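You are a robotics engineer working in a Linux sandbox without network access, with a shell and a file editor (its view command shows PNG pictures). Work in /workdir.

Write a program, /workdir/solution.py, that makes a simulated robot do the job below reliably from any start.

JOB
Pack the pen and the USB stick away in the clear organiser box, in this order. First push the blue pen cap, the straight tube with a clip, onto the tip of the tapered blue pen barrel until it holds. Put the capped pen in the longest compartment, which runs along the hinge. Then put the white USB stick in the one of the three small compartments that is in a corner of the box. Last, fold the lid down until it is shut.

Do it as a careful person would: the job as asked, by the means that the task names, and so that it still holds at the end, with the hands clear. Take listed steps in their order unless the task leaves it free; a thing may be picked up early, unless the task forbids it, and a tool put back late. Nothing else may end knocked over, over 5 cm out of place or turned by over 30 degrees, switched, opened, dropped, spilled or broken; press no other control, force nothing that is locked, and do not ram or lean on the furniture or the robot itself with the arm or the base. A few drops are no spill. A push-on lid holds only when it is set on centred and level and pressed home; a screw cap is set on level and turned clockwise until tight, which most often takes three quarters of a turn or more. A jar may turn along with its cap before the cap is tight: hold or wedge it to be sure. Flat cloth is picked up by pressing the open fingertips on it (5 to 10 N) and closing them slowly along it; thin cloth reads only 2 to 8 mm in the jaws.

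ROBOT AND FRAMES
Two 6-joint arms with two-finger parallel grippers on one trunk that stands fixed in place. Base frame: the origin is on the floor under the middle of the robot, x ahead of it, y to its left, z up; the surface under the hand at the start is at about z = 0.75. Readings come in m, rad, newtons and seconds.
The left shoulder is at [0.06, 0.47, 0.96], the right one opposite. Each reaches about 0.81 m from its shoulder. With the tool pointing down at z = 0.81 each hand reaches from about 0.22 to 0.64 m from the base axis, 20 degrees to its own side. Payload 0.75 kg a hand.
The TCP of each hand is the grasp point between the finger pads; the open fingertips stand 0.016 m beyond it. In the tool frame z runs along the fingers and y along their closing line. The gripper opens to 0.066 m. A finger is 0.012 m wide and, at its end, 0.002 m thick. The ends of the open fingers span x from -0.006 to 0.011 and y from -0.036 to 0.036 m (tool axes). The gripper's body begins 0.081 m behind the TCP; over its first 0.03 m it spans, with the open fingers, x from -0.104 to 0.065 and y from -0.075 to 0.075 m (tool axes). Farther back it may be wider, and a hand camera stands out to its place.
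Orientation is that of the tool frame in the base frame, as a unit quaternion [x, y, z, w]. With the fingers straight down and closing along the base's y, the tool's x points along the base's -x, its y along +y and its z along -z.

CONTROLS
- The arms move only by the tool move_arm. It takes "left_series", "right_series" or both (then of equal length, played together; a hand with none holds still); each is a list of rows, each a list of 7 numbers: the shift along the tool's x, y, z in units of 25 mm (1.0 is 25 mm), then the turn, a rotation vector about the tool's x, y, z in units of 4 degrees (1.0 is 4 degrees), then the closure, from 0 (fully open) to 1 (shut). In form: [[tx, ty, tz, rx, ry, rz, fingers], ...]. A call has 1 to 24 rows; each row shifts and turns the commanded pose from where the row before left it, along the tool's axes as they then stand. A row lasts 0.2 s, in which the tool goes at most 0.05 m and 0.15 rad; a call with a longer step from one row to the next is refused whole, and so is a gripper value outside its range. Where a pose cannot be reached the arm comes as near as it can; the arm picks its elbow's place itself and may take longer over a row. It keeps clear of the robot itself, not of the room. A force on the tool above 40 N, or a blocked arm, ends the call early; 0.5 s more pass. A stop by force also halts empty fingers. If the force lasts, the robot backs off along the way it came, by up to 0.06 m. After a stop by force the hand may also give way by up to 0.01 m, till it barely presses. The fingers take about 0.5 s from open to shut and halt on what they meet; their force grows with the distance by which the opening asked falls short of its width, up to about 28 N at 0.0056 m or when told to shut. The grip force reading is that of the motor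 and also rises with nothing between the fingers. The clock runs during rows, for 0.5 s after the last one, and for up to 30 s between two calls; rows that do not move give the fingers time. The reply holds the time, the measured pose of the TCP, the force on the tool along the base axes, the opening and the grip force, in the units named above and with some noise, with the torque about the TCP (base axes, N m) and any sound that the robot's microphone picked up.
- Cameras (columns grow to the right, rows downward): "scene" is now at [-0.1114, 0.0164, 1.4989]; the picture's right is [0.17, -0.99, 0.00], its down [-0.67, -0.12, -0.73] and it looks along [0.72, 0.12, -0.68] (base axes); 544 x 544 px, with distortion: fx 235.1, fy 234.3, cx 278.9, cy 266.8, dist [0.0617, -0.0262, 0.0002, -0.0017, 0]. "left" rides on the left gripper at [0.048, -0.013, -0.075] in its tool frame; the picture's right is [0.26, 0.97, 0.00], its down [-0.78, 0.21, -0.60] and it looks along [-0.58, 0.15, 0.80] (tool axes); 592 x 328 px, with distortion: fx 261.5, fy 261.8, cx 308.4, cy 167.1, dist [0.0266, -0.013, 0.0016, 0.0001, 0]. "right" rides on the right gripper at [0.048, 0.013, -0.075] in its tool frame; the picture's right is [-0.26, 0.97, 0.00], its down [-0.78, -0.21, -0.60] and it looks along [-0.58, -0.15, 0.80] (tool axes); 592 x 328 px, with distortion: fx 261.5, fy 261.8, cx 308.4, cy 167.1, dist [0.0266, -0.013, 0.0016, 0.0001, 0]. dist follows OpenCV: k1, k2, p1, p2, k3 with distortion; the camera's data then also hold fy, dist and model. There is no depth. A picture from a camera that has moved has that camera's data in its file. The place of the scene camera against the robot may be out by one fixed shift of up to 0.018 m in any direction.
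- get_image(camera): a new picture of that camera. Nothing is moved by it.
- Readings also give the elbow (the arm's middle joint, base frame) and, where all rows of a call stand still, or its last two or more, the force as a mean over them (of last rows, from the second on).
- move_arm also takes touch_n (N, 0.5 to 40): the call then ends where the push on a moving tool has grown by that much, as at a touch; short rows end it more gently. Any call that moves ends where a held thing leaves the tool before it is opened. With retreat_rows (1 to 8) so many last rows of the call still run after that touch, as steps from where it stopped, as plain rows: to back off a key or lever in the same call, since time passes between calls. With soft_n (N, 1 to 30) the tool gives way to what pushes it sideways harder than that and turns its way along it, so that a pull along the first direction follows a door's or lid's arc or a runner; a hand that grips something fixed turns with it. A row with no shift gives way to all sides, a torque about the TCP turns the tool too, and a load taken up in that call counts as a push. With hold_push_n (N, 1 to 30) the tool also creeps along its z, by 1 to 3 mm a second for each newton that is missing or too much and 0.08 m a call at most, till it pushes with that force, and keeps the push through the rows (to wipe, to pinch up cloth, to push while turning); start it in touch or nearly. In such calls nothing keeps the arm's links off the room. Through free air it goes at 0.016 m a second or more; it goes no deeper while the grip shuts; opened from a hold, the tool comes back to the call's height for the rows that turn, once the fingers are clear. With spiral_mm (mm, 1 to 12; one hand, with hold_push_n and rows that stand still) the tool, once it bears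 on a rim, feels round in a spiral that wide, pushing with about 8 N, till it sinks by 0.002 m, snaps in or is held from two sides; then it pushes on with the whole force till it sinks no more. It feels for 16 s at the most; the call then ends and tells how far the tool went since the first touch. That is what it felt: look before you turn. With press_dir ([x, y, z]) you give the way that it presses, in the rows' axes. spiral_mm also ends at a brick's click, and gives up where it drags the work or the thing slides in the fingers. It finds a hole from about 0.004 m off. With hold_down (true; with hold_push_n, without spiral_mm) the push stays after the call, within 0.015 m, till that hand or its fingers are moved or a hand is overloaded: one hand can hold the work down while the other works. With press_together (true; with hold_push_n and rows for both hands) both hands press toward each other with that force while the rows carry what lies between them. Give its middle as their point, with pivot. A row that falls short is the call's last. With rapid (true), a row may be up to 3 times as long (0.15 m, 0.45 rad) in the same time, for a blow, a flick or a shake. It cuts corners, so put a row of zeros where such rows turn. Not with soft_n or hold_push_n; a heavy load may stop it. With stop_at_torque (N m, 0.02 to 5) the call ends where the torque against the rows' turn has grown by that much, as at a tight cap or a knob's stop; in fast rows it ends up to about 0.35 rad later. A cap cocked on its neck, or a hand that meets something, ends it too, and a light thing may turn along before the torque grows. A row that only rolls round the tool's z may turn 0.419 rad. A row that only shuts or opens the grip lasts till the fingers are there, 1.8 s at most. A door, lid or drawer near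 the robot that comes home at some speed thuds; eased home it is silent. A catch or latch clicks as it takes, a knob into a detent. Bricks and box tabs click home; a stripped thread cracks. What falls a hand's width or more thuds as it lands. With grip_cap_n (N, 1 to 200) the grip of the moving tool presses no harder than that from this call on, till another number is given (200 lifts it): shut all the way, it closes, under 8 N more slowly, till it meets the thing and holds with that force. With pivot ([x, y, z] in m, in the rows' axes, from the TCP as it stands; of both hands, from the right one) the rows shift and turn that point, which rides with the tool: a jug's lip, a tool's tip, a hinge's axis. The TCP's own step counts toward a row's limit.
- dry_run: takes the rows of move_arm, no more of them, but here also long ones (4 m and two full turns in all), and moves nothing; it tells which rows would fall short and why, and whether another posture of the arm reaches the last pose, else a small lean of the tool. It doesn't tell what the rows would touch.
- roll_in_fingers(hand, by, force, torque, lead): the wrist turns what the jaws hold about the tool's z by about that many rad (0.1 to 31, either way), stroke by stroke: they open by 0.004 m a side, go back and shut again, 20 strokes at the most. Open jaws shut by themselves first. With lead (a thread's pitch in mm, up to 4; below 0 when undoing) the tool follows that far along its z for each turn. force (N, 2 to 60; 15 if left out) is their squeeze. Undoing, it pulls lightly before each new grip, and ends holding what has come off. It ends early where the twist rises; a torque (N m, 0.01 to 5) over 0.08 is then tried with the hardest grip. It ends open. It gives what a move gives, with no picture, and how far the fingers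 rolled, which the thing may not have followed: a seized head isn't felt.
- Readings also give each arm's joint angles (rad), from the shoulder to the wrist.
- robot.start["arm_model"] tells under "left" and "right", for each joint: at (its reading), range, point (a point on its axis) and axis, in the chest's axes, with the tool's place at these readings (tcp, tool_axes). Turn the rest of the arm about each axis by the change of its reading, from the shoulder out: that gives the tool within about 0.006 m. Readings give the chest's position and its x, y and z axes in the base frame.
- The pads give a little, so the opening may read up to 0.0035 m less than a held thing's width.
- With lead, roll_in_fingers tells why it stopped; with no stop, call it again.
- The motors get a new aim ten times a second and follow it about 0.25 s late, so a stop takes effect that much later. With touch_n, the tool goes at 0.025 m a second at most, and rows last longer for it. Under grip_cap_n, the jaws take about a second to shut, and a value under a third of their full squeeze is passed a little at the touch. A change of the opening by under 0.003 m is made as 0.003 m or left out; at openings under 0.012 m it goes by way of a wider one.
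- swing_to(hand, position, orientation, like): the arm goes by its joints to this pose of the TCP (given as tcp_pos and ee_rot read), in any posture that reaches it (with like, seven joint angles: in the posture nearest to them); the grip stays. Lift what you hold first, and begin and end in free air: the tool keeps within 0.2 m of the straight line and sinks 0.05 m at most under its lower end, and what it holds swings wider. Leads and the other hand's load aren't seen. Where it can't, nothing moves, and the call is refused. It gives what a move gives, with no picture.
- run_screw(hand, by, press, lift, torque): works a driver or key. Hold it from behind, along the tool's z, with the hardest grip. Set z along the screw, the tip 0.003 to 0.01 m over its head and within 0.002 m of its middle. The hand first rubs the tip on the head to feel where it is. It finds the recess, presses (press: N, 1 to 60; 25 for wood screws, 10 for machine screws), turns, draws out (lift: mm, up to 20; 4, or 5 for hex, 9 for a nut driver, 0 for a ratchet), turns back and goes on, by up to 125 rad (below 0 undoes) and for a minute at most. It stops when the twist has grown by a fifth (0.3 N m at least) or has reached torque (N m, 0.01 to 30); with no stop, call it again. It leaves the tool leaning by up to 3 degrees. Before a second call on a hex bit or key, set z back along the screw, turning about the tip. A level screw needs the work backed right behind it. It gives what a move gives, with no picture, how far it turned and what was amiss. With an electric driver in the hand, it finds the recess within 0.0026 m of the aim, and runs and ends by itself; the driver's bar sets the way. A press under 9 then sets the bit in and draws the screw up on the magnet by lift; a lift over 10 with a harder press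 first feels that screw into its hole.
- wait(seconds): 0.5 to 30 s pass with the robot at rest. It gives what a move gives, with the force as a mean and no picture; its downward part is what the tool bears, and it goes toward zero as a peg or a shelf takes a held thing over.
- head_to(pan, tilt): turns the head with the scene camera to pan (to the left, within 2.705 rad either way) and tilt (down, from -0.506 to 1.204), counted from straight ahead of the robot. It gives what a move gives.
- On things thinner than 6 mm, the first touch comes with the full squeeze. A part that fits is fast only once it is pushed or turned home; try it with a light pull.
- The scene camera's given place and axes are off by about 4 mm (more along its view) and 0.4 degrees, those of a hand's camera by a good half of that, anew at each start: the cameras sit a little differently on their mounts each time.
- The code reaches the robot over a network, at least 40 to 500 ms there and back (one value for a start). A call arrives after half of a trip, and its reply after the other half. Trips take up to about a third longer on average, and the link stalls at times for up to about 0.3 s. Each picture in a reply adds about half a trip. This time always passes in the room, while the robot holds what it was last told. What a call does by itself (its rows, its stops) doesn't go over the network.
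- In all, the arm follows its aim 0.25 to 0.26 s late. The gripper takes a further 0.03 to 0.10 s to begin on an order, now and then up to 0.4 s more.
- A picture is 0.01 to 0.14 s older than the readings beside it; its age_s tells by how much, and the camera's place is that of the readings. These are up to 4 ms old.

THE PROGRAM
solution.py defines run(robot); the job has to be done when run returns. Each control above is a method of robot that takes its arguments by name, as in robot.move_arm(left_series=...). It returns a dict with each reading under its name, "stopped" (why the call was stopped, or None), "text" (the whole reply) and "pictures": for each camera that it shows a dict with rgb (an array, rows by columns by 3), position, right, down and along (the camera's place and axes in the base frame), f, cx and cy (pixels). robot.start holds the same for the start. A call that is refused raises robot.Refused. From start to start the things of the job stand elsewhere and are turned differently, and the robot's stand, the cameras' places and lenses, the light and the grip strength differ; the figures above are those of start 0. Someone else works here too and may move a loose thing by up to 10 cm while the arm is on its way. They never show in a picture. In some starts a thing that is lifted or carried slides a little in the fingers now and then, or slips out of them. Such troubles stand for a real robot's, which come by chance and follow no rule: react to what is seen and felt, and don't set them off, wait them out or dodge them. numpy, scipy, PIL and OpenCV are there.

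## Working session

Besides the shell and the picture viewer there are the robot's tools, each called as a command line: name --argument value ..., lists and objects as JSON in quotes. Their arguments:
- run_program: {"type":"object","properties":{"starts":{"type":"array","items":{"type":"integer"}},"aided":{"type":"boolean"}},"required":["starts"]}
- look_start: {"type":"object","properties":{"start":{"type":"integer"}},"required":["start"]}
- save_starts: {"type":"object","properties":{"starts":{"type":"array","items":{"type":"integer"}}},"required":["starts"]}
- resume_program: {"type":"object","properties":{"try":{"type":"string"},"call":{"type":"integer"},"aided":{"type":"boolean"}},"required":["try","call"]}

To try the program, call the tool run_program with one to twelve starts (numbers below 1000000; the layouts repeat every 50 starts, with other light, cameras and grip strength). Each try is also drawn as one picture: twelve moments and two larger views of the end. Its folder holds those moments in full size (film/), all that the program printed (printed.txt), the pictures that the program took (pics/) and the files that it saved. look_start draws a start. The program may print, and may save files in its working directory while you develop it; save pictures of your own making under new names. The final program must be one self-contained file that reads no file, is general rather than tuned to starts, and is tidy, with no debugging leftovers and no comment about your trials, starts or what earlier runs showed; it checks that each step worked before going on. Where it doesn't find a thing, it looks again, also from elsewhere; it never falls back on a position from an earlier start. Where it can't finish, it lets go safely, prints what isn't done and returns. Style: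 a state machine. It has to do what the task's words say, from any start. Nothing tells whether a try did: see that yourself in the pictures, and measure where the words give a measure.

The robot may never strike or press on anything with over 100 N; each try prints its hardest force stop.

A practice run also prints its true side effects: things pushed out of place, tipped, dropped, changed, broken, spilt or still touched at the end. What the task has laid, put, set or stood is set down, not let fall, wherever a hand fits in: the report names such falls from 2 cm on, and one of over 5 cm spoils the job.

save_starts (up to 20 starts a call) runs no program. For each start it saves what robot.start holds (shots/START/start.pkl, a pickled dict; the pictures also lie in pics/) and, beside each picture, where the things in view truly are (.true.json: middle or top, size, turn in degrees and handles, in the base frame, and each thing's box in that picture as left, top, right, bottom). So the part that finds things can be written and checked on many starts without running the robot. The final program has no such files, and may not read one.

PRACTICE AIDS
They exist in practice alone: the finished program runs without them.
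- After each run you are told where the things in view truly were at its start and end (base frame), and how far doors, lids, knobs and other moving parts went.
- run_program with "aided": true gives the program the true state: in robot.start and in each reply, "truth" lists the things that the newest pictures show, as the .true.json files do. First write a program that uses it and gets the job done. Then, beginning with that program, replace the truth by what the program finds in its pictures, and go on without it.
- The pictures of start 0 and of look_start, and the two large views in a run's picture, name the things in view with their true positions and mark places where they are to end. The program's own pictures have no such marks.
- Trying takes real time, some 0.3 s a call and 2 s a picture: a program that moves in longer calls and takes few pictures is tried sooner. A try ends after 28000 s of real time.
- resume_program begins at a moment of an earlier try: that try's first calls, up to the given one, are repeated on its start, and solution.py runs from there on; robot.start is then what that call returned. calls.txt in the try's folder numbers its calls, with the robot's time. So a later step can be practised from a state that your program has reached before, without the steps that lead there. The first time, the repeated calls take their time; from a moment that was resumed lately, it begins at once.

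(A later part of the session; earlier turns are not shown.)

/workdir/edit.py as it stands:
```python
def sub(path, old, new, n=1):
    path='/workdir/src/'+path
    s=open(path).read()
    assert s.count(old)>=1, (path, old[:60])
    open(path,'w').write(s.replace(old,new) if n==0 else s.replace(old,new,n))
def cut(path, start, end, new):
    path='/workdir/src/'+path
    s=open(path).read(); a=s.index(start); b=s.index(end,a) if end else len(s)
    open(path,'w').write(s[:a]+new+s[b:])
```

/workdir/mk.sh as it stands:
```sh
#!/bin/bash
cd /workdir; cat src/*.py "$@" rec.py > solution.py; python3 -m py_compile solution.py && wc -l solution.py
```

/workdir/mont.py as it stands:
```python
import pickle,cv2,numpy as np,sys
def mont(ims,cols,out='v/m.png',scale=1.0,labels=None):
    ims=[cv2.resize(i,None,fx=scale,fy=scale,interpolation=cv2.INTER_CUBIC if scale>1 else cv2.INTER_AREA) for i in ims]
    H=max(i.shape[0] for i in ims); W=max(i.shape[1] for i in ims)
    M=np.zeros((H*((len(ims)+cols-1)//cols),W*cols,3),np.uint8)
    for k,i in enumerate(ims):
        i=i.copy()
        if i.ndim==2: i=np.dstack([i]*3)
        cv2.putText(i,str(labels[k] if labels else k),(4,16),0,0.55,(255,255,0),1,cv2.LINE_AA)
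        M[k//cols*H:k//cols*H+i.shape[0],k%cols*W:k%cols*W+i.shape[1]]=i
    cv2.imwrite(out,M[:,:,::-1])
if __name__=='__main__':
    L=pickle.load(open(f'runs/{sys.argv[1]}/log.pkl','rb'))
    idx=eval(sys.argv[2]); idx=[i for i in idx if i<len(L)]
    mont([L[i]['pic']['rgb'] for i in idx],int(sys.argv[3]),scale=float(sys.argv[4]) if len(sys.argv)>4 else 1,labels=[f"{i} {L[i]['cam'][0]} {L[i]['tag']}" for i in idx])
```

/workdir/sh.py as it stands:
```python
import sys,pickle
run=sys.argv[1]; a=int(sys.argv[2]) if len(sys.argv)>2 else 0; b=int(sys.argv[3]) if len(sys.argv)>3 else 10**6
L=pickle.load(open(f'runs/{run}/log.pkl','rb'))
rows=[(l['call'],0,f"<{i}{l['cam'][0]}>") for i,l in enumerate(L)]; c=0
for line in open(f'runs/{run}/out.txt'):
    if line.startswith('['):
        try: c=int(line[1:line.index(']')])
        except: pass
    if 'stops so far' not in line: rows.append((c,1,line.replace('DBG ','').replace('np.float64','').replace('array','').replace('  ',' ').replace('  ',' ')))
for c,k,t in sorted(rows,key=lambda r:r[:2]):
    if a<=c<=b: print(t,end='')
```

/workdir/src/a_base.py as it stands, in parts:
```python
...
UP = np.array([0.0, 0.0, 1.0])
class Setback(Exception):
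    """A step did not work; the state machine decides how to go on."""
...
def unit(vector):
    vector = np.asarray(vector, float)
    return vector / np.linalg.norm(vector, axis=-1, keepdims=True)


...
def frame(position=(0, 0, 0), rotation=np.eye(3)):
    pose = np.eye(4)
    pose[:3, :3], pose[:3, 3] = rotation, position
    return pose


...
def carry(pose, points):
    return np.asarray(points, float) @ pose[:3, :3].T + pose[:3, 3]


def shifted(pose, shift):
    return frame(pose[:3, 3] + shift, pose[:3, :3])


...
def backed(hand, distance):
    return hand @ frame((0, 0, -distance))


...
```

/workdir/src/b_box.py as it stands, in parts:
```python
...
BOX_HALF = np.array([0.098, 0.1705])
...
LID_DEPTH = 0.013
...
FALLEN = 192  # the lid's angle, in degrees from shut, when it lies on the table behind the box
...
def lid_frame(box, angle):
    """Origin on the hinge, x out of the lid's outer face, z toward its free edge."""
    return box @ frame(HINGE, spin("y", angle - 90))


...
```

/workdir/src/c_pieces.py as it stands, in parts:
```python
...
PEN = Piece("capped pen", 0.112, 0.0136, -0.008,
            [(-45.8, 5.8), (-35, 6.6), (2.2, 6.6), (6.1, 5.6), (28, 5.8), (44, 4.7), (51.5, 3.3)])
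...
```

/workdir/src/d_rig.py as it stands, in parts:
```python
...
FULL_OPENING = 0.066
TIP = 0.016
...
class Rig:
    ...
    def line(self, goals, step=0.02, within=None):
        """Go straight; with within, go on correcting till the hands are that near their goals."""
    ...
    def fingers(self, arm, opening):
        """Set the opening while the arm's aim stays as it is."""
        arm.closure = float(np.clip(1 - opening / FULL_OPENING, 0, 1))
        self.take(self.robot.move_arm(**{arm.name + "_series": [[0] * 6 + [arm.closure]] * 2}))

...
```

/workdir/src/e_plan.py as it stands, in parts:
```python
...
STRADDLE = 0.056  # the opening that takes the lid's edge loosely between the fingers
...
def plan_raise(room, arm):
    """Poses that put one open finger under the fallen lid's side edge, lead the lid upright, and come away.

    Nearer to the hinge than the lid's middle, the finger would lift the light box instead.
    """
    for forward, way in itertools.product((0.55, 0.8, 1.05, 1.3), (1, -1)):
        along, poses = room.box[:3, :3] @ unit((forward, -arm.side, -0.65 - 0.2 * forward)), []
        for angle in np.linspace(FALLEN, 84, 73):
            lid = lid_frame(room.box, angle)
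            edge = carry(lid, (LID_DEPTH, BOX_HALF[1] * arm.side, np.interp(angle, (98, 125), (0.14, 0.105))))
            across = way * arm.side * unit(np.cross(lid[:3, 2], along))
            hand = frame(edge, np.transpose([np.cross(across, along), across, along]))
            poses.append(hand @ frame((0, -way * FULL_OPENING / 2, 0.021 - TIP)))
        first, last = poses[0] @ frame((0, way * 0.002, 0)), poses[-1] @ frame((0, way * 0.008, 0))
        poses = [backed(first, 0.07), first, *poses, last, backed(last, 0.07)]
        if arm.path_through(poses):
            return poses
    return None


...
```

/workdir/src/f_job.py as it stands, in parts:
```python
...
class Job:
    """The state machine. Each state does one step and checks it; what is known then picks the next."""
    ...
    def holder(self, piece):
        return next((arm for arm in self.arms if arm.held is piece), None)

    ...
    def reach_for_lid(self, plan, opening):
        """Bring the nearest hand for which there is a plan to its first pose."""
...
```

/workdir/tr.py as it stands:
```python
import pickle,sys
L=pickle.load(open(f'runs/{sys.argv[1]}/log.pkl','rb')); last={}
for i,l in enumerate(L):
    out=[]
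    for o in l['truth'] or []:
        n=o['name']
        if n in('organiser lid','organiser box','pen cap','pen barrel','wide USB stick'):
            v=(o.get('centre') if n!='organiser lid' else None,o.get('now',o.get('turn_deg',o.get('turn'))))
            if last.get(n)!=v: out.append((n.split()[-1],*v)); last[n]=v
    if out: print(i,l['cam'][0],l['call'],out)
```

resume_program --try "019_start16" --call 98 --aided true

```text
start 16: the program ran to its end; ended at 253 s after 44 calls; force stops 0; side effects: none; picture: runs/022_start16/film.png
truly, at the start (base frame, m): pen barrel middle [0.34, 0.0, 0.756], turned -90.0 degrees; organiser's long back compartment top [0.554, 0.018, 0.752], turned -90.0 degrees; wide USB stick middle [0.47, -0.269, 0.755], turned 66.0 degrees; organiser's right small compartment top [0.461, -0.056, 0.752], turned -90.0 degrees; organiser lid middle [0.614, 0.07, 0.904], turned to 86.0 degrees (shut 0.0, open 191.0); organiser latch middle [0.593, 0.07, 1.01], turned to 26.0 degrees (shut 0.0, open 80.0); pen cap middle [0.309, 0.15, 0.758], turned -90.0 degrees; organiser box middle [0.507, 0.07, 0.777], turned -90.0 degrees
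truly, at the end (base frame, m): pen barrel middle [0.34, 0.0, 0.756], turned -90.0 degrees; organiser's long back compartment top [0.551, 0.012, 0.752], turned -90.0 degrees; wide USB stick middle [0.47, -0.269, 0.755], turned 66.0 degrees; organiser's right small compartment top [0.458, -0.064, 0.752], turned -90.0 degrees; organiser lid middle [0.704, 0.064, 0.772], turned to 191.9 degrees (shut 0.0, open 191.0); pen cap middle [0.309, 0.15, 0.758], turned -90.0 degrees; organiser box middle [0.504, 0.063, 0.777], turned -90.0 degrees
truly, parts that move: organiser lid turns from 0 (shut) to 191 (open) degrees: 86 at the start, 86 to 191.9 on the way, 191.9 at the end; organiser latch turns from 0 (shut) to 80 (open) degrees: 26 at the start, 26 to 26.2 on the way, 26.2 at the end
ck (most recent call last):
  File "solution.py", line 1665, in run
    try: _run(rec)
         ~~~~^^^^^
  File "solution.py", line 1591, in run
    Job(robot).run()
    ~~~~~~~~~~~~~~^^
  File "solution.py", line 1173, in run
    self.steps[self.state]()
    ~~~~~~~~~~~~~~~~~~~~~~^^
  File "solution.py", line 1621, in _raise
    self.room = Room(self.room.place, 86); self.stand_aside(arm); self.see_lid(self.follow_box()); assert self.room.lid!=FALLEN
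                                                                                                          ^^^^^^^^^^^^^^^^^^^^^
AssertionError

^^^^^
  File "solution.py", line 1591, in run
    Job(robot).run()
    ~~~~~~~~~~~~~~^^
  File "solution.py", line 1173, in run
    self.steps[self.state]()
    ~~~~~~~~~~~~~~~~~~~~~~^^
  File "solution.py", line 1621, in _raise
    self.room = Room(self.room.place, 86); self.stand_aside(arm); self.see_lid(self.follow_box()); assert self.room.lid!=FALLEN
                                                                                                          ^^^^^^^^^^^^^^^^^^^^^
AssertionError
```

```bash
cd /workdir; python3 sh.py 022_start16 101 130 | cut -c1-200; python3 tr.py 022_start16 | tail -n +3| cut -c1-200; python3 mont.py 022_start16 "range(37,49)" 4 0.7
```

```text
<35s>[101] above [0.0004 0.0001 0.0011] 128
<36l><37l>[104] in [-1.3 -1. -0.2 -1.7 6.3 -2.2] [-23.6 5.7 7.7]
<38l>[106] k 2 [ 0.4 -0.4 -0.8 -0.2 0.7 0.7] [ 27.7 -4.8 -12.9]
<39l>[108] k 10 [ 1. 0.1 -1.3 5.9 -0.3 -1. ] [ 28.2 -4.2 -11.2]
<40l>[110] k 18 [ 1.5 -0.2 0.1 2. -1.2 1.4] [ 27. -4.8 -10.6]
<41l>[112] k 26 [ 1.7 -0.8 0.7 0.4 0.7 5.4] [25.5 -4.5 -9.5]
<42l>[114] k 34 [ 1.6 -0.1 0.6 -0.2 -1. 6.1] [24.4 -4. -8.5]
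<43l>[116] k 42 [ 0.8 -0.4 1. -0.9 -0. 4.9] [22.9 -4. -7.3]
<44l>[118] k 50 [ 1. -0.3 0.8 3. -2. 3. ] [11.6 -2.7 -7.4]
<45l>[120] k 58 [ 1.7 -1.2 2. -2.6 -1.5 2.6] [20.3 -4.9 -3.2]
<46l>[122] k 66 [ 2.2 -1.3 3.5 -1.1 -0.7 2.1] [17.8 -3.2 -5.5]
<47l><48l><49l><50s>[130] box [-0.0025 -0.0066 0.0031] 122
38 l 106 [('lid', None, 184.7), ('box', [0.507, 0.068, 0.777], None)]
39 l 108 [('lid', None, 173.5)]
40 l 110 [('lid', None, 161.3), ('box', [0.506, 0.067, 0.777], None)]
41 l 112 [('lid', None, 150.2), ('box', [0.505, 0.066, 0.777], None)]
42 l 114 [('lid', None, 139.5), ('box', [0.504, 0.065, 0.777], None)]
43 l 116 [('lid', None, 128.0), ('box', [0.503, 0.064, 0.777], None)]
44 l 118 [('lid', None, 116.1), ('box', [0.502, 0.064, 0.778], None)]
45 l 120 [('lid', None, 103.3), ('box', [0.503, 0.063, 0.777], None)]
46 l 122 [('lid', None, 91.5)]
47 l 124 [('lid', None, 90.2)]
48 l 126 [('lid', None, 93.7)]
49 l 128 [('lid', None, 191.9), ('box', [0.504, 0.063, 0.777], None)]
```

View /workdir/v/m.png

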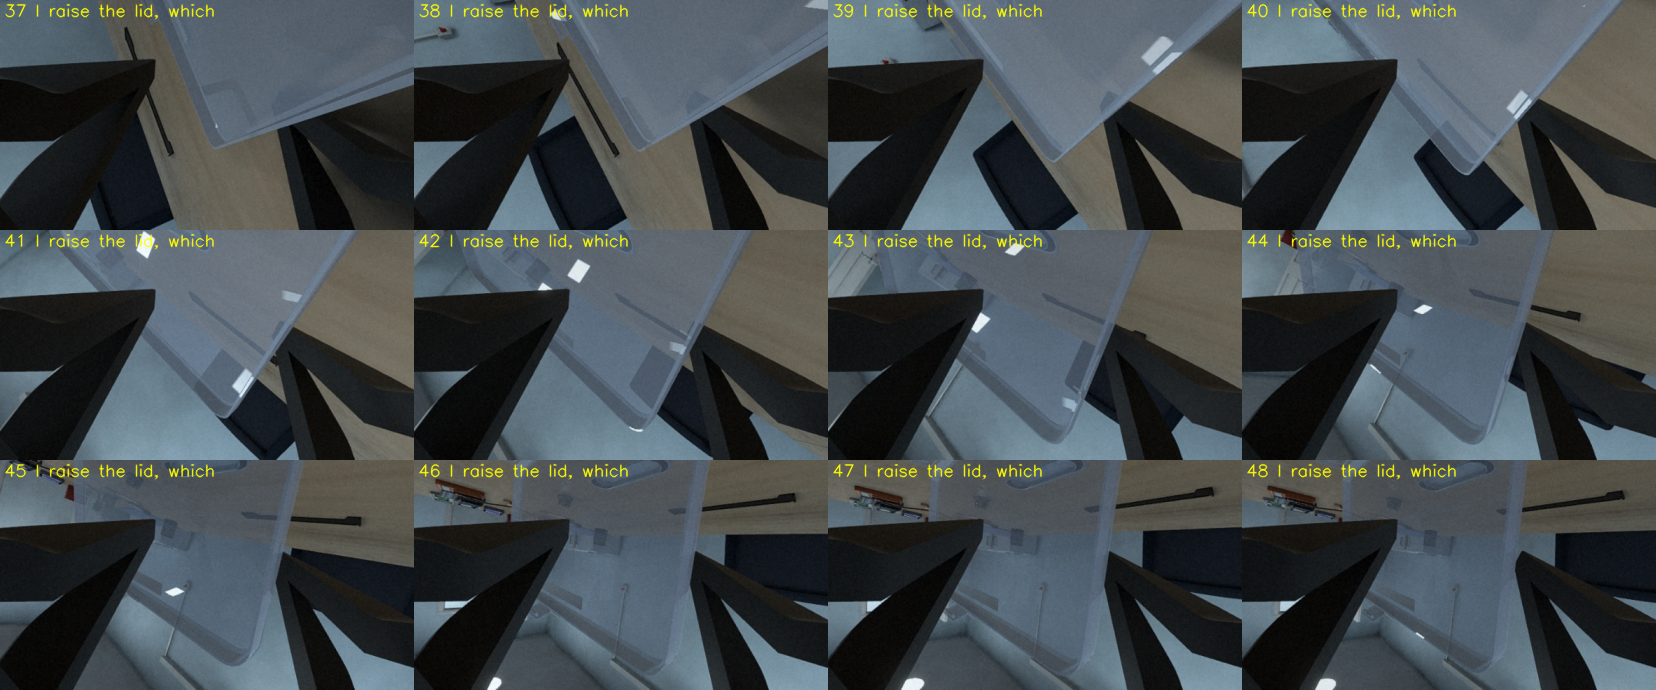

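```bash
cd /workdir; cat > e.py <<'EOF'
from edit import *
cut('e_plan.py','        for angle in np.linspace(FALLEN, 84, 73):','        first, last =','''        for angle in np.linspace(FALLEN, 80, 73):
            radius, depth = (np.interp(angle, (98, 125), ends) for ends in ((0.15, 0.105), (0.029, 0.021)))
            lid = lid_frame(room.box, angle)
            across = way * arm.side * unit(np.cross(lid[:3, 2], along))
            edge = carry(lid, (LID_DEPTH, BOX_HALF[1] * arm.side, radius))
            hand = frame(edge, np.transpose([np.cross(across, along), across, along]))
            poses.append(hand @ frame((0, -way * FULL_OPENING / 2, depth - TIP)))
''')
EOF
python3 e.py; cat > x2.py <<'EOF'

# ---- practice only: tip the lid over backward before the fold ----
_fold=Job.fold_lid; _tipped=[]
def _fold2(self):
    if not _tipped:
        _tipped.append(1)
        rig=self.rig
        arm,poses=self.reach_for_lid(plan_fold,STRADDLE)
        rig.line({arm:poses[1]},0.01)
        rig.line({arm:shifted(poses[1],[0.012,0,0])},0.02)
        rig.line({arm:backed(arm.pose,0.07)},0.02)
    _fold(self)
Job.fold_lid=_fold2
EOF
./mk.sh x2.py
```

```text
1652 solution.py
```

run_program --starts '[16,7,18]' --aided true

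```text
start 16: the program ran to its end; ended at 253 s after 154 calls; force stops 0; side effects: none; picture: runs/023_start16/film.png
truly, at the start (base frame, m): pen barrel middle [0.34, 0.0, 0.756], turned -90.0 degrees; organiser's long back compartment top [0.554, 0.018, 0.752], turned -90.0 degrees; wide USB stick middle [0.47, -0.269, 0.755], turned 66.0 degrees; organiser's right small compartment top [0.461, -0.056, 0.752], turned -90.0 degrees; organiser lid middle [0.614, 0.07, 0.904], turned to 86.0 degrees (shut 0.0, open 191.0); organiser latch middle [0.593, 0.07, 1.01], turned to 26.0 degrees (shut 0.0, open 80.0); pen cap middle [0.309, 0.15, 0.758], turned -90.0 degrees; organiser box middle [0.507, 0.07, 0.777], turned -90.0 degrees
truly, at the end (base frame, m): pen barrel middle [0.572, 0.04, 0.759], turned -1.0 degrees; organiser's long back compartment top [0.556, 0.017, 0.752], turned -90.0 degrees; wide USB stick middle [0.465, -0.062, 0.757], turned 96.0 degrees; organiser's right small compartment top [0.462, -0.058, 0.752], turned -90.0 degrees; organiser lid middle [0.511, 0.069, 0.813], turned to -0.0 degrees (shut 0.0, open 191.0); organiser box middle [0.508, 0.069, 0.777], turned -90.0 degrees
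truly, parts that move: organiser lid turns from 0 (shut) to 191 (open) degrees: 86 at the start, -0 to 86.5 on the way, -0 at the end; organiser latch turns from 0 (shut) to 80 (open) degrees: 26 at the start, 26 to 26 on the way, 26 at the end
[81] TEXT heard: snap
[145] TEXT heard: thud
[154] Done: the capped pen and the USB stick are in their compartments and the lid is shut.

start 7: the program ran to its end; ended at 299 s after 172 calls; force stops 0; side effects: none; picture: runs/023_start7/film.png
truly, at the start (base frame, m): pen barrel middle [0.29, -0.05, 0.756], turned -90.0 degrees; organiser's long back compartment top [0.504, -0.032, 0.752], turned -90.0 degrees; wide USB stick middle [0.359, -0.362, 0.755], turned -154.0 degrees; organiser's right small compartment top [0.411, -0.106, 0.752], turned -90.0 degrees; organiser lid middle [0.564, 0.02, 0.904], turned to 86.0 degrees (shut 0.0, open 191.0); organiser latch middle [0.543, 0.02, 1.01], turned to 26.0 degrees (shut 0.0, open 80.0); pen cap middle [0.259, 0.1, 0.758], turned -90.0 degrees; organiser box middle [0.457, 0.02, 0.777], turned -90.0 degrees
truly, at the end (base frame, m): pen barrel middle [0.544, -0.093, 0.759], turned 177.0 degrees; organiser's long back compartment top [0.506, -0.034, 0.752], turned -90.0 degrees; wide USB stick middle [0.415, -0.106, 0.757], turned -89.0 degrees; organiser's right small compartment top [0.412, -0.109, 0.752], turned -90.0 degrees; organiser lid middle [0.462, 0.017, 0.813], turned to -0.0 degrees (shut 0.0, open 191.0); organiser latch middle [0.355, 0.017, 0.8], turned to 26.0 degrees (shut 0.0, open 80.0); organiser box middle [0.459, 0.017, 0.777], turned -90.0 degrees
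truly, parts that move: organiser lid turns from 0 (shut) to 191 (open) degrees: 86 at the start, -0 to 86 on the way, -0 at the end; organiser latch turns from 0 (shut) to 80 (open) degrees: 26 at the start, 26 to 26 on the way, 26 at the end
 heard: snap
[116] STOPPED stopped in row 8 (right hand): the held thing left the tool; the commanded pose is now the measured one
[116] TEXT stopped in row 8 (right hand): the held thing left the tool; the commanded pose is now the measured one
[116] Setback: a move was stopped: stopped in row 8 (right hand): the held thing left the tool; the commanded pose is now the measured one.
[163] TEXT heard: thud
[172] Done: the capped pen and the USB stick are in their compartments and the lid is shut.

start 18: the program ran to its end; ended at 255 s after 146 calls; force stops 0; side effects: none; picture: runs/023_start18/film.png
truly, at the start (base frame, m): pen barrel middle [0.29, 0.05, 0.756], turned -90.0 degrees; organiser's long back compartment top [0.504, 0.068, 0.752], turned -90.0 degrees; wide USB stick middle [0.477, -0.156, 0.755], turned -177.0 degrees; organiser's right small compartment top [0.411, -0.006, 0.752], turned -90.0 degrees; organiser lid middle [0.564, 0.12, 0.904], turned to 86.0 degrees (shut 0.0, open 191.0); organiser latch middle [0.543, 0.12, 1.01], turned to 26.0 degrees (shut 0.0, open 80.0); pen cap middle [0.259, 0.2, 0.758], turned -90.0 degrees; organiser box middle [0.457, 0.12, 0.777], turned -90.0 degrees
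truly, at the end (base frame, m): pen barrel middle [0.542, 0.126, 0.759], turned -178.0 degrees; organiser's long back compartment top [0.505, 0.067, 0.752], turned -90.0 degrees; wide USB stick middle [0.414, -0.011, 0.757], turned 90.0 degrees; organiser's right small compartment top [0.412, -0.008, 0.752], turned -90.0 degrees; organiser lid middle [0.461, 0.119, 0.813], turned to -0.0 degrees (shut 0.0, open 191.0); organiser box middle [0.458, 0.119, 0.777], turned -90.0 degrees
truly, parts that move: organiser lid turns from 0 (shut) to 191 (open) degrees: 86 at the start, -0 to 87.5 on the way, -0 at the end; organiser latch turns from 0 (shut) to 80 (open) degrees: 26 at the start, 26 to 26 on the way, 26 at the end
[78] TEXT heard: snap
[137] TEXT heard: thud
[146] Done: the capped pen and the USB stick are in their compartments and the lid is shut.
```

```bash
cd /workdir; python3 sh.py 023_start7 95 150 | cut -c1-170; python3 tr.py 023_start7 | tail -12 | cut -c1-200; for r in 16 7 18; do python3 sh.py 023_start$r | grep "down\|bring\|touch\|\] on\|fold \[\|press" | cut -c1-110 | sed 's/^.*\] \(bring\|down\|touch\|on\|fold\|press\)/\1/' | grep -v "^\[\|press [0-9] \|press 1[02]" | tr '\n' ';'; echo; done
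```

```text
<25r>[97] patch [ 0.5471 -0.0757 0.757 ] 0.0966 0.0121 0.19
[97] Next: pick up the USB stick.
<26s>[99] box [-0.  -0.0001 0. ] 155
[99] hints [(([ 0.372, -0.362]), 0.6)]
<27r>[101] patch [ 0.3674 -0.3604 0.757 ] 0.0486 0.0216 0.41
[101] lying [ 0.3629 -0.3626 0.7555] -154.5508471117699
<28r>[105] again [[-0.  -0.0002]] [0.14]
[110] touch [-0. -1.1 -0.7 -2.4 -0.1 -4.9] [-2.6 -2.5 5.5]
[111] on [-0. -1. 0. -2.4 -0.1 -4.9]
[112] opening 0.0234 33.7
<29r>[114] Next: put the USB stick in the corner compartment.
<30s>[115] box [ 0.0001 -0.0001 0.0004] 154
[115] stow right 22.123196048686978 0.006594222103838168
[116] STOPPED stopped in row 8 (right hand): the held thing left the tool; the commanded pose is now the measured one
[116] TEXT stopped in row 8 (right hand): the held thing left the tool; the commanded pose is now the measured one
[116] Setback: a move was stopped: stopped in row 8 (right hand): the held thing left the tool; the commanded pose is now the measured one.
[120] Next: pick up the USB stick.
<31s>[121] box [-0.0001 0.  0.0008] 154
[121] hints [(([ 0.378, -0.327]), 0.1)]
<32r>[124] patch [ 0.3731 -0.3244 0.757 ] 0.049 0.0216 0.33
[124] lying [ 0.3693 -0.3276 0.7555] -140.0159297743303
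<33r>[127] again [[-0.0013 0.0015]] [0.36]
[132] touch [-0.2 -0.7 -0. -1.1 1.8 -2.3] [ 0.3 -0.6 4.1]
[133] on [-0.4 -0.8 -0. 0.1 4.3 -2.3]
[134] opening 0.0227 33.0
<34r>[136] Next: put the USB stick in the corner compartment.
<35s>[137] box [-0.0001 -0.0001 -0.0017] 152
[137] stow right 25.112831419293208 0.005567207989627042
<36s>[139] above [-0.0005 -0.0001 -0.0042] 147
[143] down [-0.8 0.1 -1.2 -0.3 0.2 0.2] 4.8
<37r>[148] patch [0.4784 0.014 0.757 ] 0.0258 0.0177 4.31
[148] patch [ 0.5632 -0.0847 0.757 ] 0.0655 0.0113 3.4
[148] patch [ 0.508 -0.0974 0.757 ] 0.0322 0.0249 3.21
[148] patch [ 0.4193 -0.0994 0.757 ] 0.0489 0.0205 0.45
[148] Next: fold the lid down.
20 r 62 [('barrel', [0.274, 0.017, 0.83], None)]
21 l 69 [('barrel', [0.283, 0.04, 0.837], None), ('cap', [0.227, 0.041, 0.837], None)]
23 s 83 [('barrel', [0.27, 0.04, 0.837], None), ('cap', [0.227, 0.041, 0.838], None)]
24 s 86 [('barrel', [0.487, -0.09, 0.837], None), ('cap', [0.488, -0.047, 0.838], None)]
25 r 97 [('barrel', [0.542, -0.09, 0.759], None), ('cap', [0.544, -0.047, 0.758], None)]
29 r 114 [('stick', [0.36, -0.365, 0.787], None)]
30 s 115 [('stick', [0.361, -0.365, 0.787], None)]
31 s 121 [('stick', [0.366, -0.327, 0.755], None)]
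34 r 136 [('stick', [0.365, -0.327, 0.786], None)]
36 s 139 [('stick', [0.408, -0.104, 0.834], None)]
37 r 148 [('stick', [0.413, -0.104, 0.757], None)]
40 s 166 [('lid', None, -0.0)]
touch [-0.3 0.7 0.5 3.6 1.3 4. ] [-1.5 3.8 0.2];on [-0.1 0.3 0. 1.6 1.4 -6. ];touch [-0.3 0.7 0.4 0.9 -1.8 -1.8] [ 9.4 17.6 5.4];on [-0.4 0.6 0.1 0.7 2.1 2.1];bring 0.024 0.026 [0.0239 0.0238];bring -0.013 0.026 [-0.0129 0.024 ];bring -0.013 0.0 [-0.0134 0.0018];bring -0.004 0.0 [-0.0035 0.0009];bring 0.003 0.0 [0.0039 0.0014];bring 0.014 0.0 [0.0132 0.0001];bring 0.024 0.0 [0.0221 0.0009];press 14 [0.0265 0.0007] [-10.6 3. -1.8] [ 7.8 -7.9 -1.6];press 16 [0.0265 0.0008] [-17. 5.6 -1. ] [16.4 -1.9 0.1];press 18 [0.0276 0.0008] [-12.6 0.5 0.8] [15.8 -6.1 1.8];down [ 0.6 0.9 0.2 2.3 -0.7 -2.6] 4.2;touch [-1.4 0.9 -0.4 -1.4 1.5 1.1] [-9.6 -3. 0.8];on [ 0.4 -0.2 0.1 1.7 -3.5 2.2];down [ 0.4 0.1 -1.8 -2.4 -0.9 0.3] 5.4;fold [ 0.7 -0.7 0.8 0.7 2.3 0.2] [ 4.1 -2.4 5.4];on lid [ 1.9 -0.3 1.5 -5.5 -7.8 -6.3] [ 2.5 -1.6 19.7];
touch [ 0.2 0.9 -0.2 0.1 -2.6 1.2] [ 4.2 -3.4 10.9];on [-0.2 1.2 0.2 2.3 1.2 1.3];touch [ 0.2 -0.7 0.9 -1.6 -1.2 -2.1] [-4.3 -8. 9.4];on [-0.4 -0.8 -0. -1.6 4.7 -2.2];bring 0.024 0.026 [0.0237 0.0258];bring -0.013 0.026 [-0.0129 0.0251];bring -0.013 0.0 [-0.0131 0.0007];bring -0.004 0.0 [-0.0043 0.0012];bring 0.003 0.0 [0.0032 0.0011];bring 0.014 0.0 [0.013 0.001];bring 0.024 0.0 [0.0235 0.0001];press 14 [0.0258 0.001 ] [-8.6 -3.4 -0.8] [13.4 2.5 -4.2];press 16 [0.0258 0.0011] [-15.3 2.1 -3.9] [12.5 -2.3 -1.8];press 18 [0.0267 0.0011] [-14.5 -0.4 -4.3] [13.7 -4.1 -5.3];down [-0.7 0.1 -0.2 -3.9 0.6 4.5] 6.6;touch [-0. -1.1 -0.7 -2.4 -0.1 -4.9] [-2.6 -2.5 5.5];on [-0. -1. 0. -2.4 -0.1 -4.9];touch [-0.2 -0.7 -0. -1.1 1.8 -2.3] [ 0.3 -0.6 4.1];on [-0.4 -0.8 -0. 0.1 4.3 -2.3];down [-0.8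 0.1 -1.2 -0.3 0.2 0.2] 4.8;fold [-1.7 0. -0.1 -0.7 5.9 -2.3] [ 2. -1.3 4.2];on lid [ 0.1 -0.4 1.7 -4.4 -2.2 1.8] [ 5.7 -7.9 20.2];
touch [ 0. 0.2 1.1 0.3 0.8 -2.1] [-7.9 11. 12.1];on [-0. 0.3 0.1 0.2 2.9 -0.2];touch [-0.9 0.4 1.7 2.8 -2.6 2.6] [ -5.5 -10.1 8.9];on [-0.5 -0.4 0.3 -3.3 -0.7 -1.2];bring 0.024 0.026 [0.0236 0.0243];bring -0.013 0.026 [-0.0116 0.0265];bring -0.013 0.0 [-0.0121 0.0015];bring -0.004 0.0 [-0.0029 0.0008];bring 0.003 0.0 [0.003 0.001];bring 0.014 0.0 [0.0142 0.0003];bring 0.024 0.0 [0.0247 0.0004];press 14 [0.0256 0.0008] [-12. 2.5 -4.7] [15.4 3.2 -4.9];press 16 [0.0256 0.0007] [-13.5 2. -3.6] [20. 6.4 -5. ];press 18 [0.0267 0.0006] [-12.9 -3.1 -0.2] [15.7 -2.7 -2.5];down [-0.4 -0.2 0.7 -1.7 -1.1 1.3] 8.1;touch [-1.2 -0.4 -2.3 -0.9 -2.5 -0.1] [-6. -5.2 6.1];on [-1.3 -0.5 0. -0.9 -2.5 -0.1];down [-0.9 0.4 -0.1 2.5 0.9 -4.5] 5.2;fold [-1. -0. -0.9 6.8 3.1 -0.1] [0.2 1.3 4.7];on lid [ 1. -3. 1.8 -7.7 -10.8 1.4] [ 1.1 -3.1 22.4];
```

```bash
cd /workdir; cat > x2.py <<'EOF'

# ---- practice only: drop each piece once and tip the lid over backward before the fold ----
_did=set(); _rng=[]
def _once(name):
    if name in _did or name not in TROUBLES: return False
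    _did.add(name); return True
def _drop(job,arm):
    if not _rng: _rng.append(np.random.default_rng(int(abs(job.rig.robot.start['left_tcp_pos'][1])*1e5)))
    a=_rng[0].uniform(0,6.28); d=np.array([math.cos(a),math.sin(a),0])
    job.rig.line({arm:shifted(arm.pose,0.02*UP-0.03*d)},0.02)
    arm.closure=0.4
    job.rig.line({arm:shifted(arm.pose,0.05*d)},0.02)
    job.rig.fingers(arm,0); raise Setback('TEST drop')
_pick=Job.pick_up
def _pick2(self,arm,poses,piece,lying):
    _pick(self,arm,poses,piece,lying)
    if _once(piece.name): _drop(self,arm)
Job.pick_up=_pick2
_stow=Job.stow
def _stow2(self,piece,compartment):
    if piece is PEN and _once('pen'): _drop(self,self.holder(piece))
    _stow(self,piece,compartment)
Job.stow=_stow2
_fold=Job.fold_lid
def _fold2(self):
    if _once('lid'):
        rig=self.rig
        arm,poses=self.reach_for_lid(plan_fold,STRADDLE)
        rig.line({arm:poses[1]},0.01)
        rig.line({arm:poses[1]@frame((0,0.022*np.sign(poses[1][0,1]),-0.012))},0.02)
        rig.line({arm:backed(arm.pose,0.07)},0.02)
    _fold(self)
Job.fold_lid=_fold2
TROUBLES={'pen cap','pen barrel','pen','lid'}
EOF
./mk.sh x2.py
```

```text
1673 solution.py
```

run_program --starts '[16,19,20,21]' --aided true

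```text
start 16: the program ran to its end; ended at 330 s after 222 calls; force stops 0; side effects: none; picture: runs/024_start16/film.png
truly, at the start (base frame, m): pen barrel middle [0.34, 0.0, 0.756], turned -90.0 degrees; organiser's long back compartment top [0.554, 0.018, 0.752], turned -90.0 degrees; wide USB stick middle [0.47, -0.269, 0.755], turned 66.0 degrees; organiser's right small compartment top [0.461, -0.056, 0.752], turned -90.0 degrees; organiser lid middle [0.614, 0.07, 0.904], turned to 86.0 degrees (shut 0.0, open 191.0); organiser latch middle [0.593, 0.07, 1.01], turned to 26.0 degrees (shut 0.0, open 80.0); pen cap middle [0.309, 0.15, 0.758], turned -90.0 degrees; organiser box middle [0.507, 0.07, 0.777], turned -90.0 degrees
truly, at the end (base frame, m): pen barrel middle [0.591, 0.036, 0.759], turned -5.0 degrees; organiser's long back compartment top [0.556, 0.017, 0.752], turned -90.0 degrees; wide USB stick middle [0.466, -0.061, 0.757], turned 96.0 degrees; organiser's right small compartment top [0.462, -0.058, 0.752], turned -90.0 degrees; organiser lid middle [0.511, 0.068, 0.813], turned to -0.0 degrees (shut 0.0, open 191.0); organiser box middle [0.508, 0.068, 0.777], turned -90.0 degrees
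truly, parts that move: organiser lid turns from 0 (shut) to 191 (open) degrees: 86 at the start, -0 to 86 on the way, -0 at the end; organiser latch turns from 0 (shut) to 80 (open) degrees: 26 at the start, 26 to 26 on the way, 26 at the end
[44] Setback: TEST drop.
[81] Setback: TEST drop.
[126] TEXT heard: snap
[132] Setback: TEST drop.
[202] Setback: a straight move is out of reach.
[213] TEXT heard: thud
[222] Done: the capped pen and the USB stick are in their compartments and the lid is shut.

start 19: the program ran to its end; ended at 580 s after 304 calls; force stops 0; side effects: none; picture: runs/024_start19/film.png
truly, at the start (base frame, m): pen barrel middle [0.29, -0.05, 0.756], turned -90.0 degrees; organiser's long back compartment top [0.504, -0.032, 0.752], turned -90.0 degrees; wide USB stick middle [0.475, -0.202, 0.755], turned -109.0 degrees; organiser's right small compartment top [0.411, -0.106, 0.752], turned -90.0 degrees; organiser lid middle [0.564, 0.02, 0.904], turned to 86.0 degrees (shut 0.0, open 191.0); organiser latch middle [0.543, 0.02, 1.01], turned to 26.0 degrees (shut 0.0, open 80.0); pen cap middle [0.259, 0.1, 0.758], turned -90.0 degrees; organiser box middle [0.457, 0.02, 0.777], turned -90.0 degrees
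truly, at the end (base frame, m): pen barrel middle [0.542, -0.055, 0.759], turned 0.0 degrees; organiser's long back compartment top [0.502, -0.036, 0.752], turned -90.0 degrees; wide USB stick middle [0.41, -0.112, 0.757], turned -101.0 degrees; organiser's right small compartment top [0.409, -0.111, 0.752], turned -90.0 degrees; organiser lid middle [0.457, 0.016, 0.813], turned to -0.0 degrees (shut 0.0, open 191.0); organiser latch middle [0.351, 0.016, 0.8], turned to 26.1 degrees (shut 0.0, open 80.0); organiser box middle [0.455, 0.016, 0.777], turned -90.0 degrees
truly, parts that move: organiser lid turns from 0 (shut) to 191 (open) degrees: 86 at the start, -0 to 191.9 on the way, -0 at the end; organiser latch turns from 0 (shut) to 80 (open) degrees: 26 at the start, 26 to 26.1 on the way, 26.1 at the end
[45] Setback: TEST drop.
[83] Setback: TEST drop.
[125] TEXT heard: snap
[131] Setback: TEST drop.
[169] Setback: the box is no longer where it was.
[191] Setback: the capped pen was laid down to be taken anew.
[261] Setback: the lid has fallen back.
[295] TEXT heard: thud
[304] Done: the capped pen and the USB stick are in their compartments and the lid is shut.

start 20: the program ran to its end; ended at 460 s after 264 calls; force stops 0; side effects: none; picture: runs/024_start20/film.png
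truly, at the start (base frame, m): pen barrel middle [0.29, 0.0, 0.756], turned -90.0 degrees; organiser's long back compartment top [0.504, 0.018, 0.752], turned -90.0 degrees; wide USB stick middle [0.32, -0.267, 0.755], turned 15.0 degrees; organiser's right small compartment top [0.411, -0.056, 0.752], turned -90.0 degrees; organiser lid middle [0.564, 0.07, 0.904], turned to 86.0 degrees (shut 0.0, open 191.0); organiser latch middle [0.543, 0.07, 1.01], turned to 26.0 degrees (shut 0.0, open 80.0); pen cap middle [0.259, 0.15, 0.758], turned -90.0 degrees; organiser box middle [0.457, 0.07, 0.777], turned -90.0 degrees
truly, at the end (base frame, m): pen barrel middle [0.525, 0.003, 0.759], turned -174.0 degrees; organiser's long back compartment top [0.486, 0.017, 0.752], turned -83.0 degrees; wide USB stick middle [0.405, -0.076, 0.757], turned 100.0 degrees; organiser's right small compartment top [0.401, -0.068, 0.752], turned -83.0 degrees; organiser lid middle [0.436, 0.063, 0.813], turned to -0.0 degrees (shut 0.0, open 191.0); organiser latch middle [0.329, 0.051, 0.8], turned to 26.0 degrees (shut 0.0, open 80.0); organiser box middle [0.433, 0.062, 0.777], turned -83.0 degrees
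truly, parts that move: organiser lid turns from 0 (shut) to 191 (open) degrees: 86 at the start, -0 to 191.7 on the way, -0 at the end; organiser latch turns from 0 (shut) to 80 (open) degrees: 26 at the start, 26 to 26.1 on the way, 26 at the end
[45] Setback: TEST drop.
[81] Setback: TEST drop.
[121] TEXT heard: snap
[127] Setback: TEST drop.
[210] Setback: the lid has fallen back.
[255] TEXT heard: thud
[264] Done: the capped pen and the USB stick are in their compartments and the lid is shut.

start 21: the program ran to its end; ended at 452 s after 254 calls; force stops 0; side effects: none; picture: runs/024_start21/film.png
truly, at the start (base frame, m): pen barrel middle [0.29, 0.0, 0.756], turned -90.0 degrees; organiser's long back compartment top [0.504, 0.018, 0.752], turned -90.0 degrees; wide USB stick middle [0.417, -0.296, 0.755], turned 132.0 degrees; organiser's right small compartment top [0.411, -0.056, 0.752], turned -90.0 degrees; organiser lid middle [0.564, 0.07, 0.904], turned to 86.0 degrees (shut 0.0, open 191.0); organiser latch middle [0.543, 0.07, 1.01], turned to 26.0 degrees (shut 0.0, open 80.0); pen cap middle [0.259, 0.15, 0.758], turned -90.0 degrees; organiser box middle [0.457, 0.07, 0.777], turned -90.0 degrees
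truly, at the end (base frame, m): pen barrel middle [0.539, -0.011, 0.759], turned 178.0 degrees; organiser's long back compartment top [0.503, 0.008, 0.752], turned -91.0 degrees; wide USB stick middle [0.415, -0.066, 0.757], turned 89.0 degrees; organiser's right small compartment top [0.409, -0.066, 0.752], turned -91.0 degrees; organiser lid middle [0.459, 0.06, 0.813], turned to -0.0 degrees (shut 0.0, open 191.0); organiser latch middle [0.352, 0.061, 0.8], turned to 26.1 degrees (shut 0.0, open 80.0); organiser box middle [0.457, 0.06, 0.777], turned -91.0 degrees
truly, parts that move: organiser lid turns from 0 (shut) to 191 (open) degrees: 86 at the start, -0 to 191.9 on the way, -0 at the end; organiser latch turns from 0 (shut) to 80 (open) degrees: 26 at the start, 26 to 26.1 on the way, 26.1 at the end
[44] Setback: TEST drop.
[81] Setback: TEST drop.
[125] TEXT heard: snap
[131] Setback: TEST drop.
[208] Setback: the lid has fallen back.
[245] TEXT heard: thud
[254] Done: the capped pen and the USB stick are in their compartments and the lid is shut.
```

```bash
cd /workdir; python3 sh.py 024_start19 131 215 | grep -v "touch\|\] on\|opening" | cut -c1-150; python3 tr.py 024_start19 | grep box | cut -c1-200; echo; python3 sh.py 024_start20 200 260 | cut -c1-150; python3 tr.py 024_start20 | grep "box\|lid" | cut -c1-200
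```

```text
[131] Setback: TEST drop.
[136] Next: pick up the capped pen.
<32s>[137] box [-0.0001 0.0001 0.0023] 126
[137] hints [(([0.309, 0.033]), 1.5)]
<33l>[140] patch [0.3058 0.0327 0.757 ] 0.0966 0.0118 0.11
[140] lying [0.3029 0.0326 0.7568] 1.8547232138767045
<34r>[144] again [[-0.002 0.0018]] [0.26]
<35r>[153] Next: put the pen in the long compartment.
<36s>[154] box [-0.005 0.0006 0.0005] 78
<37l><38l><39l><40l><41l>[167] remeasured [ 0.4526 0.017 -0.0022] [ 0.4568 0.0174 -0.0021]
[167] stow right 23.05028000216286 0.007457712487985401
<42s>[169] above [ 0.0059 -0.0006 -0.0072] 125
[169] Setback: the box is no longer where it was.
[172] Next: put the pen in the long compartment.
<43s>[173] box [ 0.0056 -0.0007 -0.0075] 123
<44l><45l><46l><47l><48l>[184] remeasured [ 0.4582 0.0163 -0.0097] [ 0.4567 0.0175 -0.003 ]
<49s>[189] down [0.9 0.3 1.5 0.3 1.3 0.3] 19.3
[191] Setback: the capped pen was laid down to be taken anew.
[194] Next: pick up the capped pen.
<50s>[195] box [ 0.0004 0.0001 -0.0023] 128
[195] hints [(([ 0.248, -0.034]), 2.6)]
<51r>[198] patch [ 0.2375 -0.0334 0.757 ] 0.096 0.0117 0.22
[198] lying [ 0.2403 -0.0334 0.7568] -179.57603286213856
<52r>[200] again [[-0.0031 0.0001]] [0.3]
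<53r>[212] Next: put the pen in the long compartment.
<54s>[213] box [0.002 0.  0.0101] 82
[213] stow right 23.28232757364596 0.007457712487985401
<55s>[215] above [ 0.0013 -0.0002 -0.0013] 112
0 s 5 [('barrel', [0.29, -0.05, 0.756], None), ('stick', [0.475, -0.202, 0.755], None), ('lid', None, 86.0), ('cap', [0.259, 0.1, 0.758], None), ('box', [0.457, 0.02, 0.777], None)]
35 r 153 [('barrel', [0.322, 0.035, 0.828], None), ('lid', None, 191.9), ('cap', [0.279, 0.034, 0.831], None), ('box', [0.458, 0.02, 0.777], None)]
67 s 275 [('barrel', [0.543, -0.056, 0.759], None), ('stick', [0.411, -0.112, 0.757], None), ('lid', None, 81.7), ('box', [0.457, 0.016, 0.777], None)]
75 s 298 [('barrel', [0.541, -0.054, 0.759], None), ('stick', [0.409, -0.111, 0.757], None), ('lid', None, -0.0), ('box', [0.454, 0.017, 0.777], None)]

<46l><47l><48l><49l><50l>[210] remeasured [0.4425 0.0658 0.0956] [0.4388 0.0658 0.105 ]
[210] lid 70 0.23 0.62
[210] Setback: the lid has fallen back.
[211] Next: raise the lid, which has fallen back.
<51s>[212] box [-0.003 -0.0004 0.0153] 151
<52l><53l><54l><55l><56l>[223] remeasured [0.4395 0.0654 0.1109] [0.4386 0.0656 0.1047]
<57s>[226] above [ 0.0002 -0.  -0.001 ] 151
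<58s>[235] box [-0.0038 -0.0082 -0.0001] 152
<59l><60l><61l><62l><63l>[247] remeasured [0.4357 0.0571 0.1108] [0.4345 0.0572 0.1054]
[247] lid 86 0.86 0.0
[247] Next: fold the lid down.
<64s>[248] box [-0.0005 -0.0004 0.0002] 147
[248] lid 86 0.88 0.0
<65s>[251] above [-0.0002 -0.0002 -0.001 ] 151
[254] fold [-0.1 1.6 -0.7 -1.7 2.1 0.2] [ 0.9 -3. 6.1]
[255] TEXT heard: thud
[257] Next: make sure that the lid is shut.
<66s>[258] lid 71 0.24 0.0
0 s 5 [('barrel', [0.29, 0.0, 0.756], None), ('stick', [0.32, -0.267, 0.755], None), ('lid', None, 86.0), ('cap', [0.259, 0.15, 0.758], None), ('box', [0.457, 0.07, 0.777], None)]
45 s 199 [('barrel', [0.528, 0.013, 0.759], None), ('stick', [0.408, -0.065, 0.757], None), ('lid', None, 191.7), ('box', [0.436, 0.073, 0.777], None)]
58 s 235 [('barrel', [0.524, 0.005, 0.759], None), ('stick', [0.404, -0.074, 0.757], None), ('lid', None, 84.5), ('box', [0.432, 0.064, 0.777], None)]
66 s 258 [('barrel', [0.523, 0.004, 0.759], None), ('lid', None, -0.0)]
```

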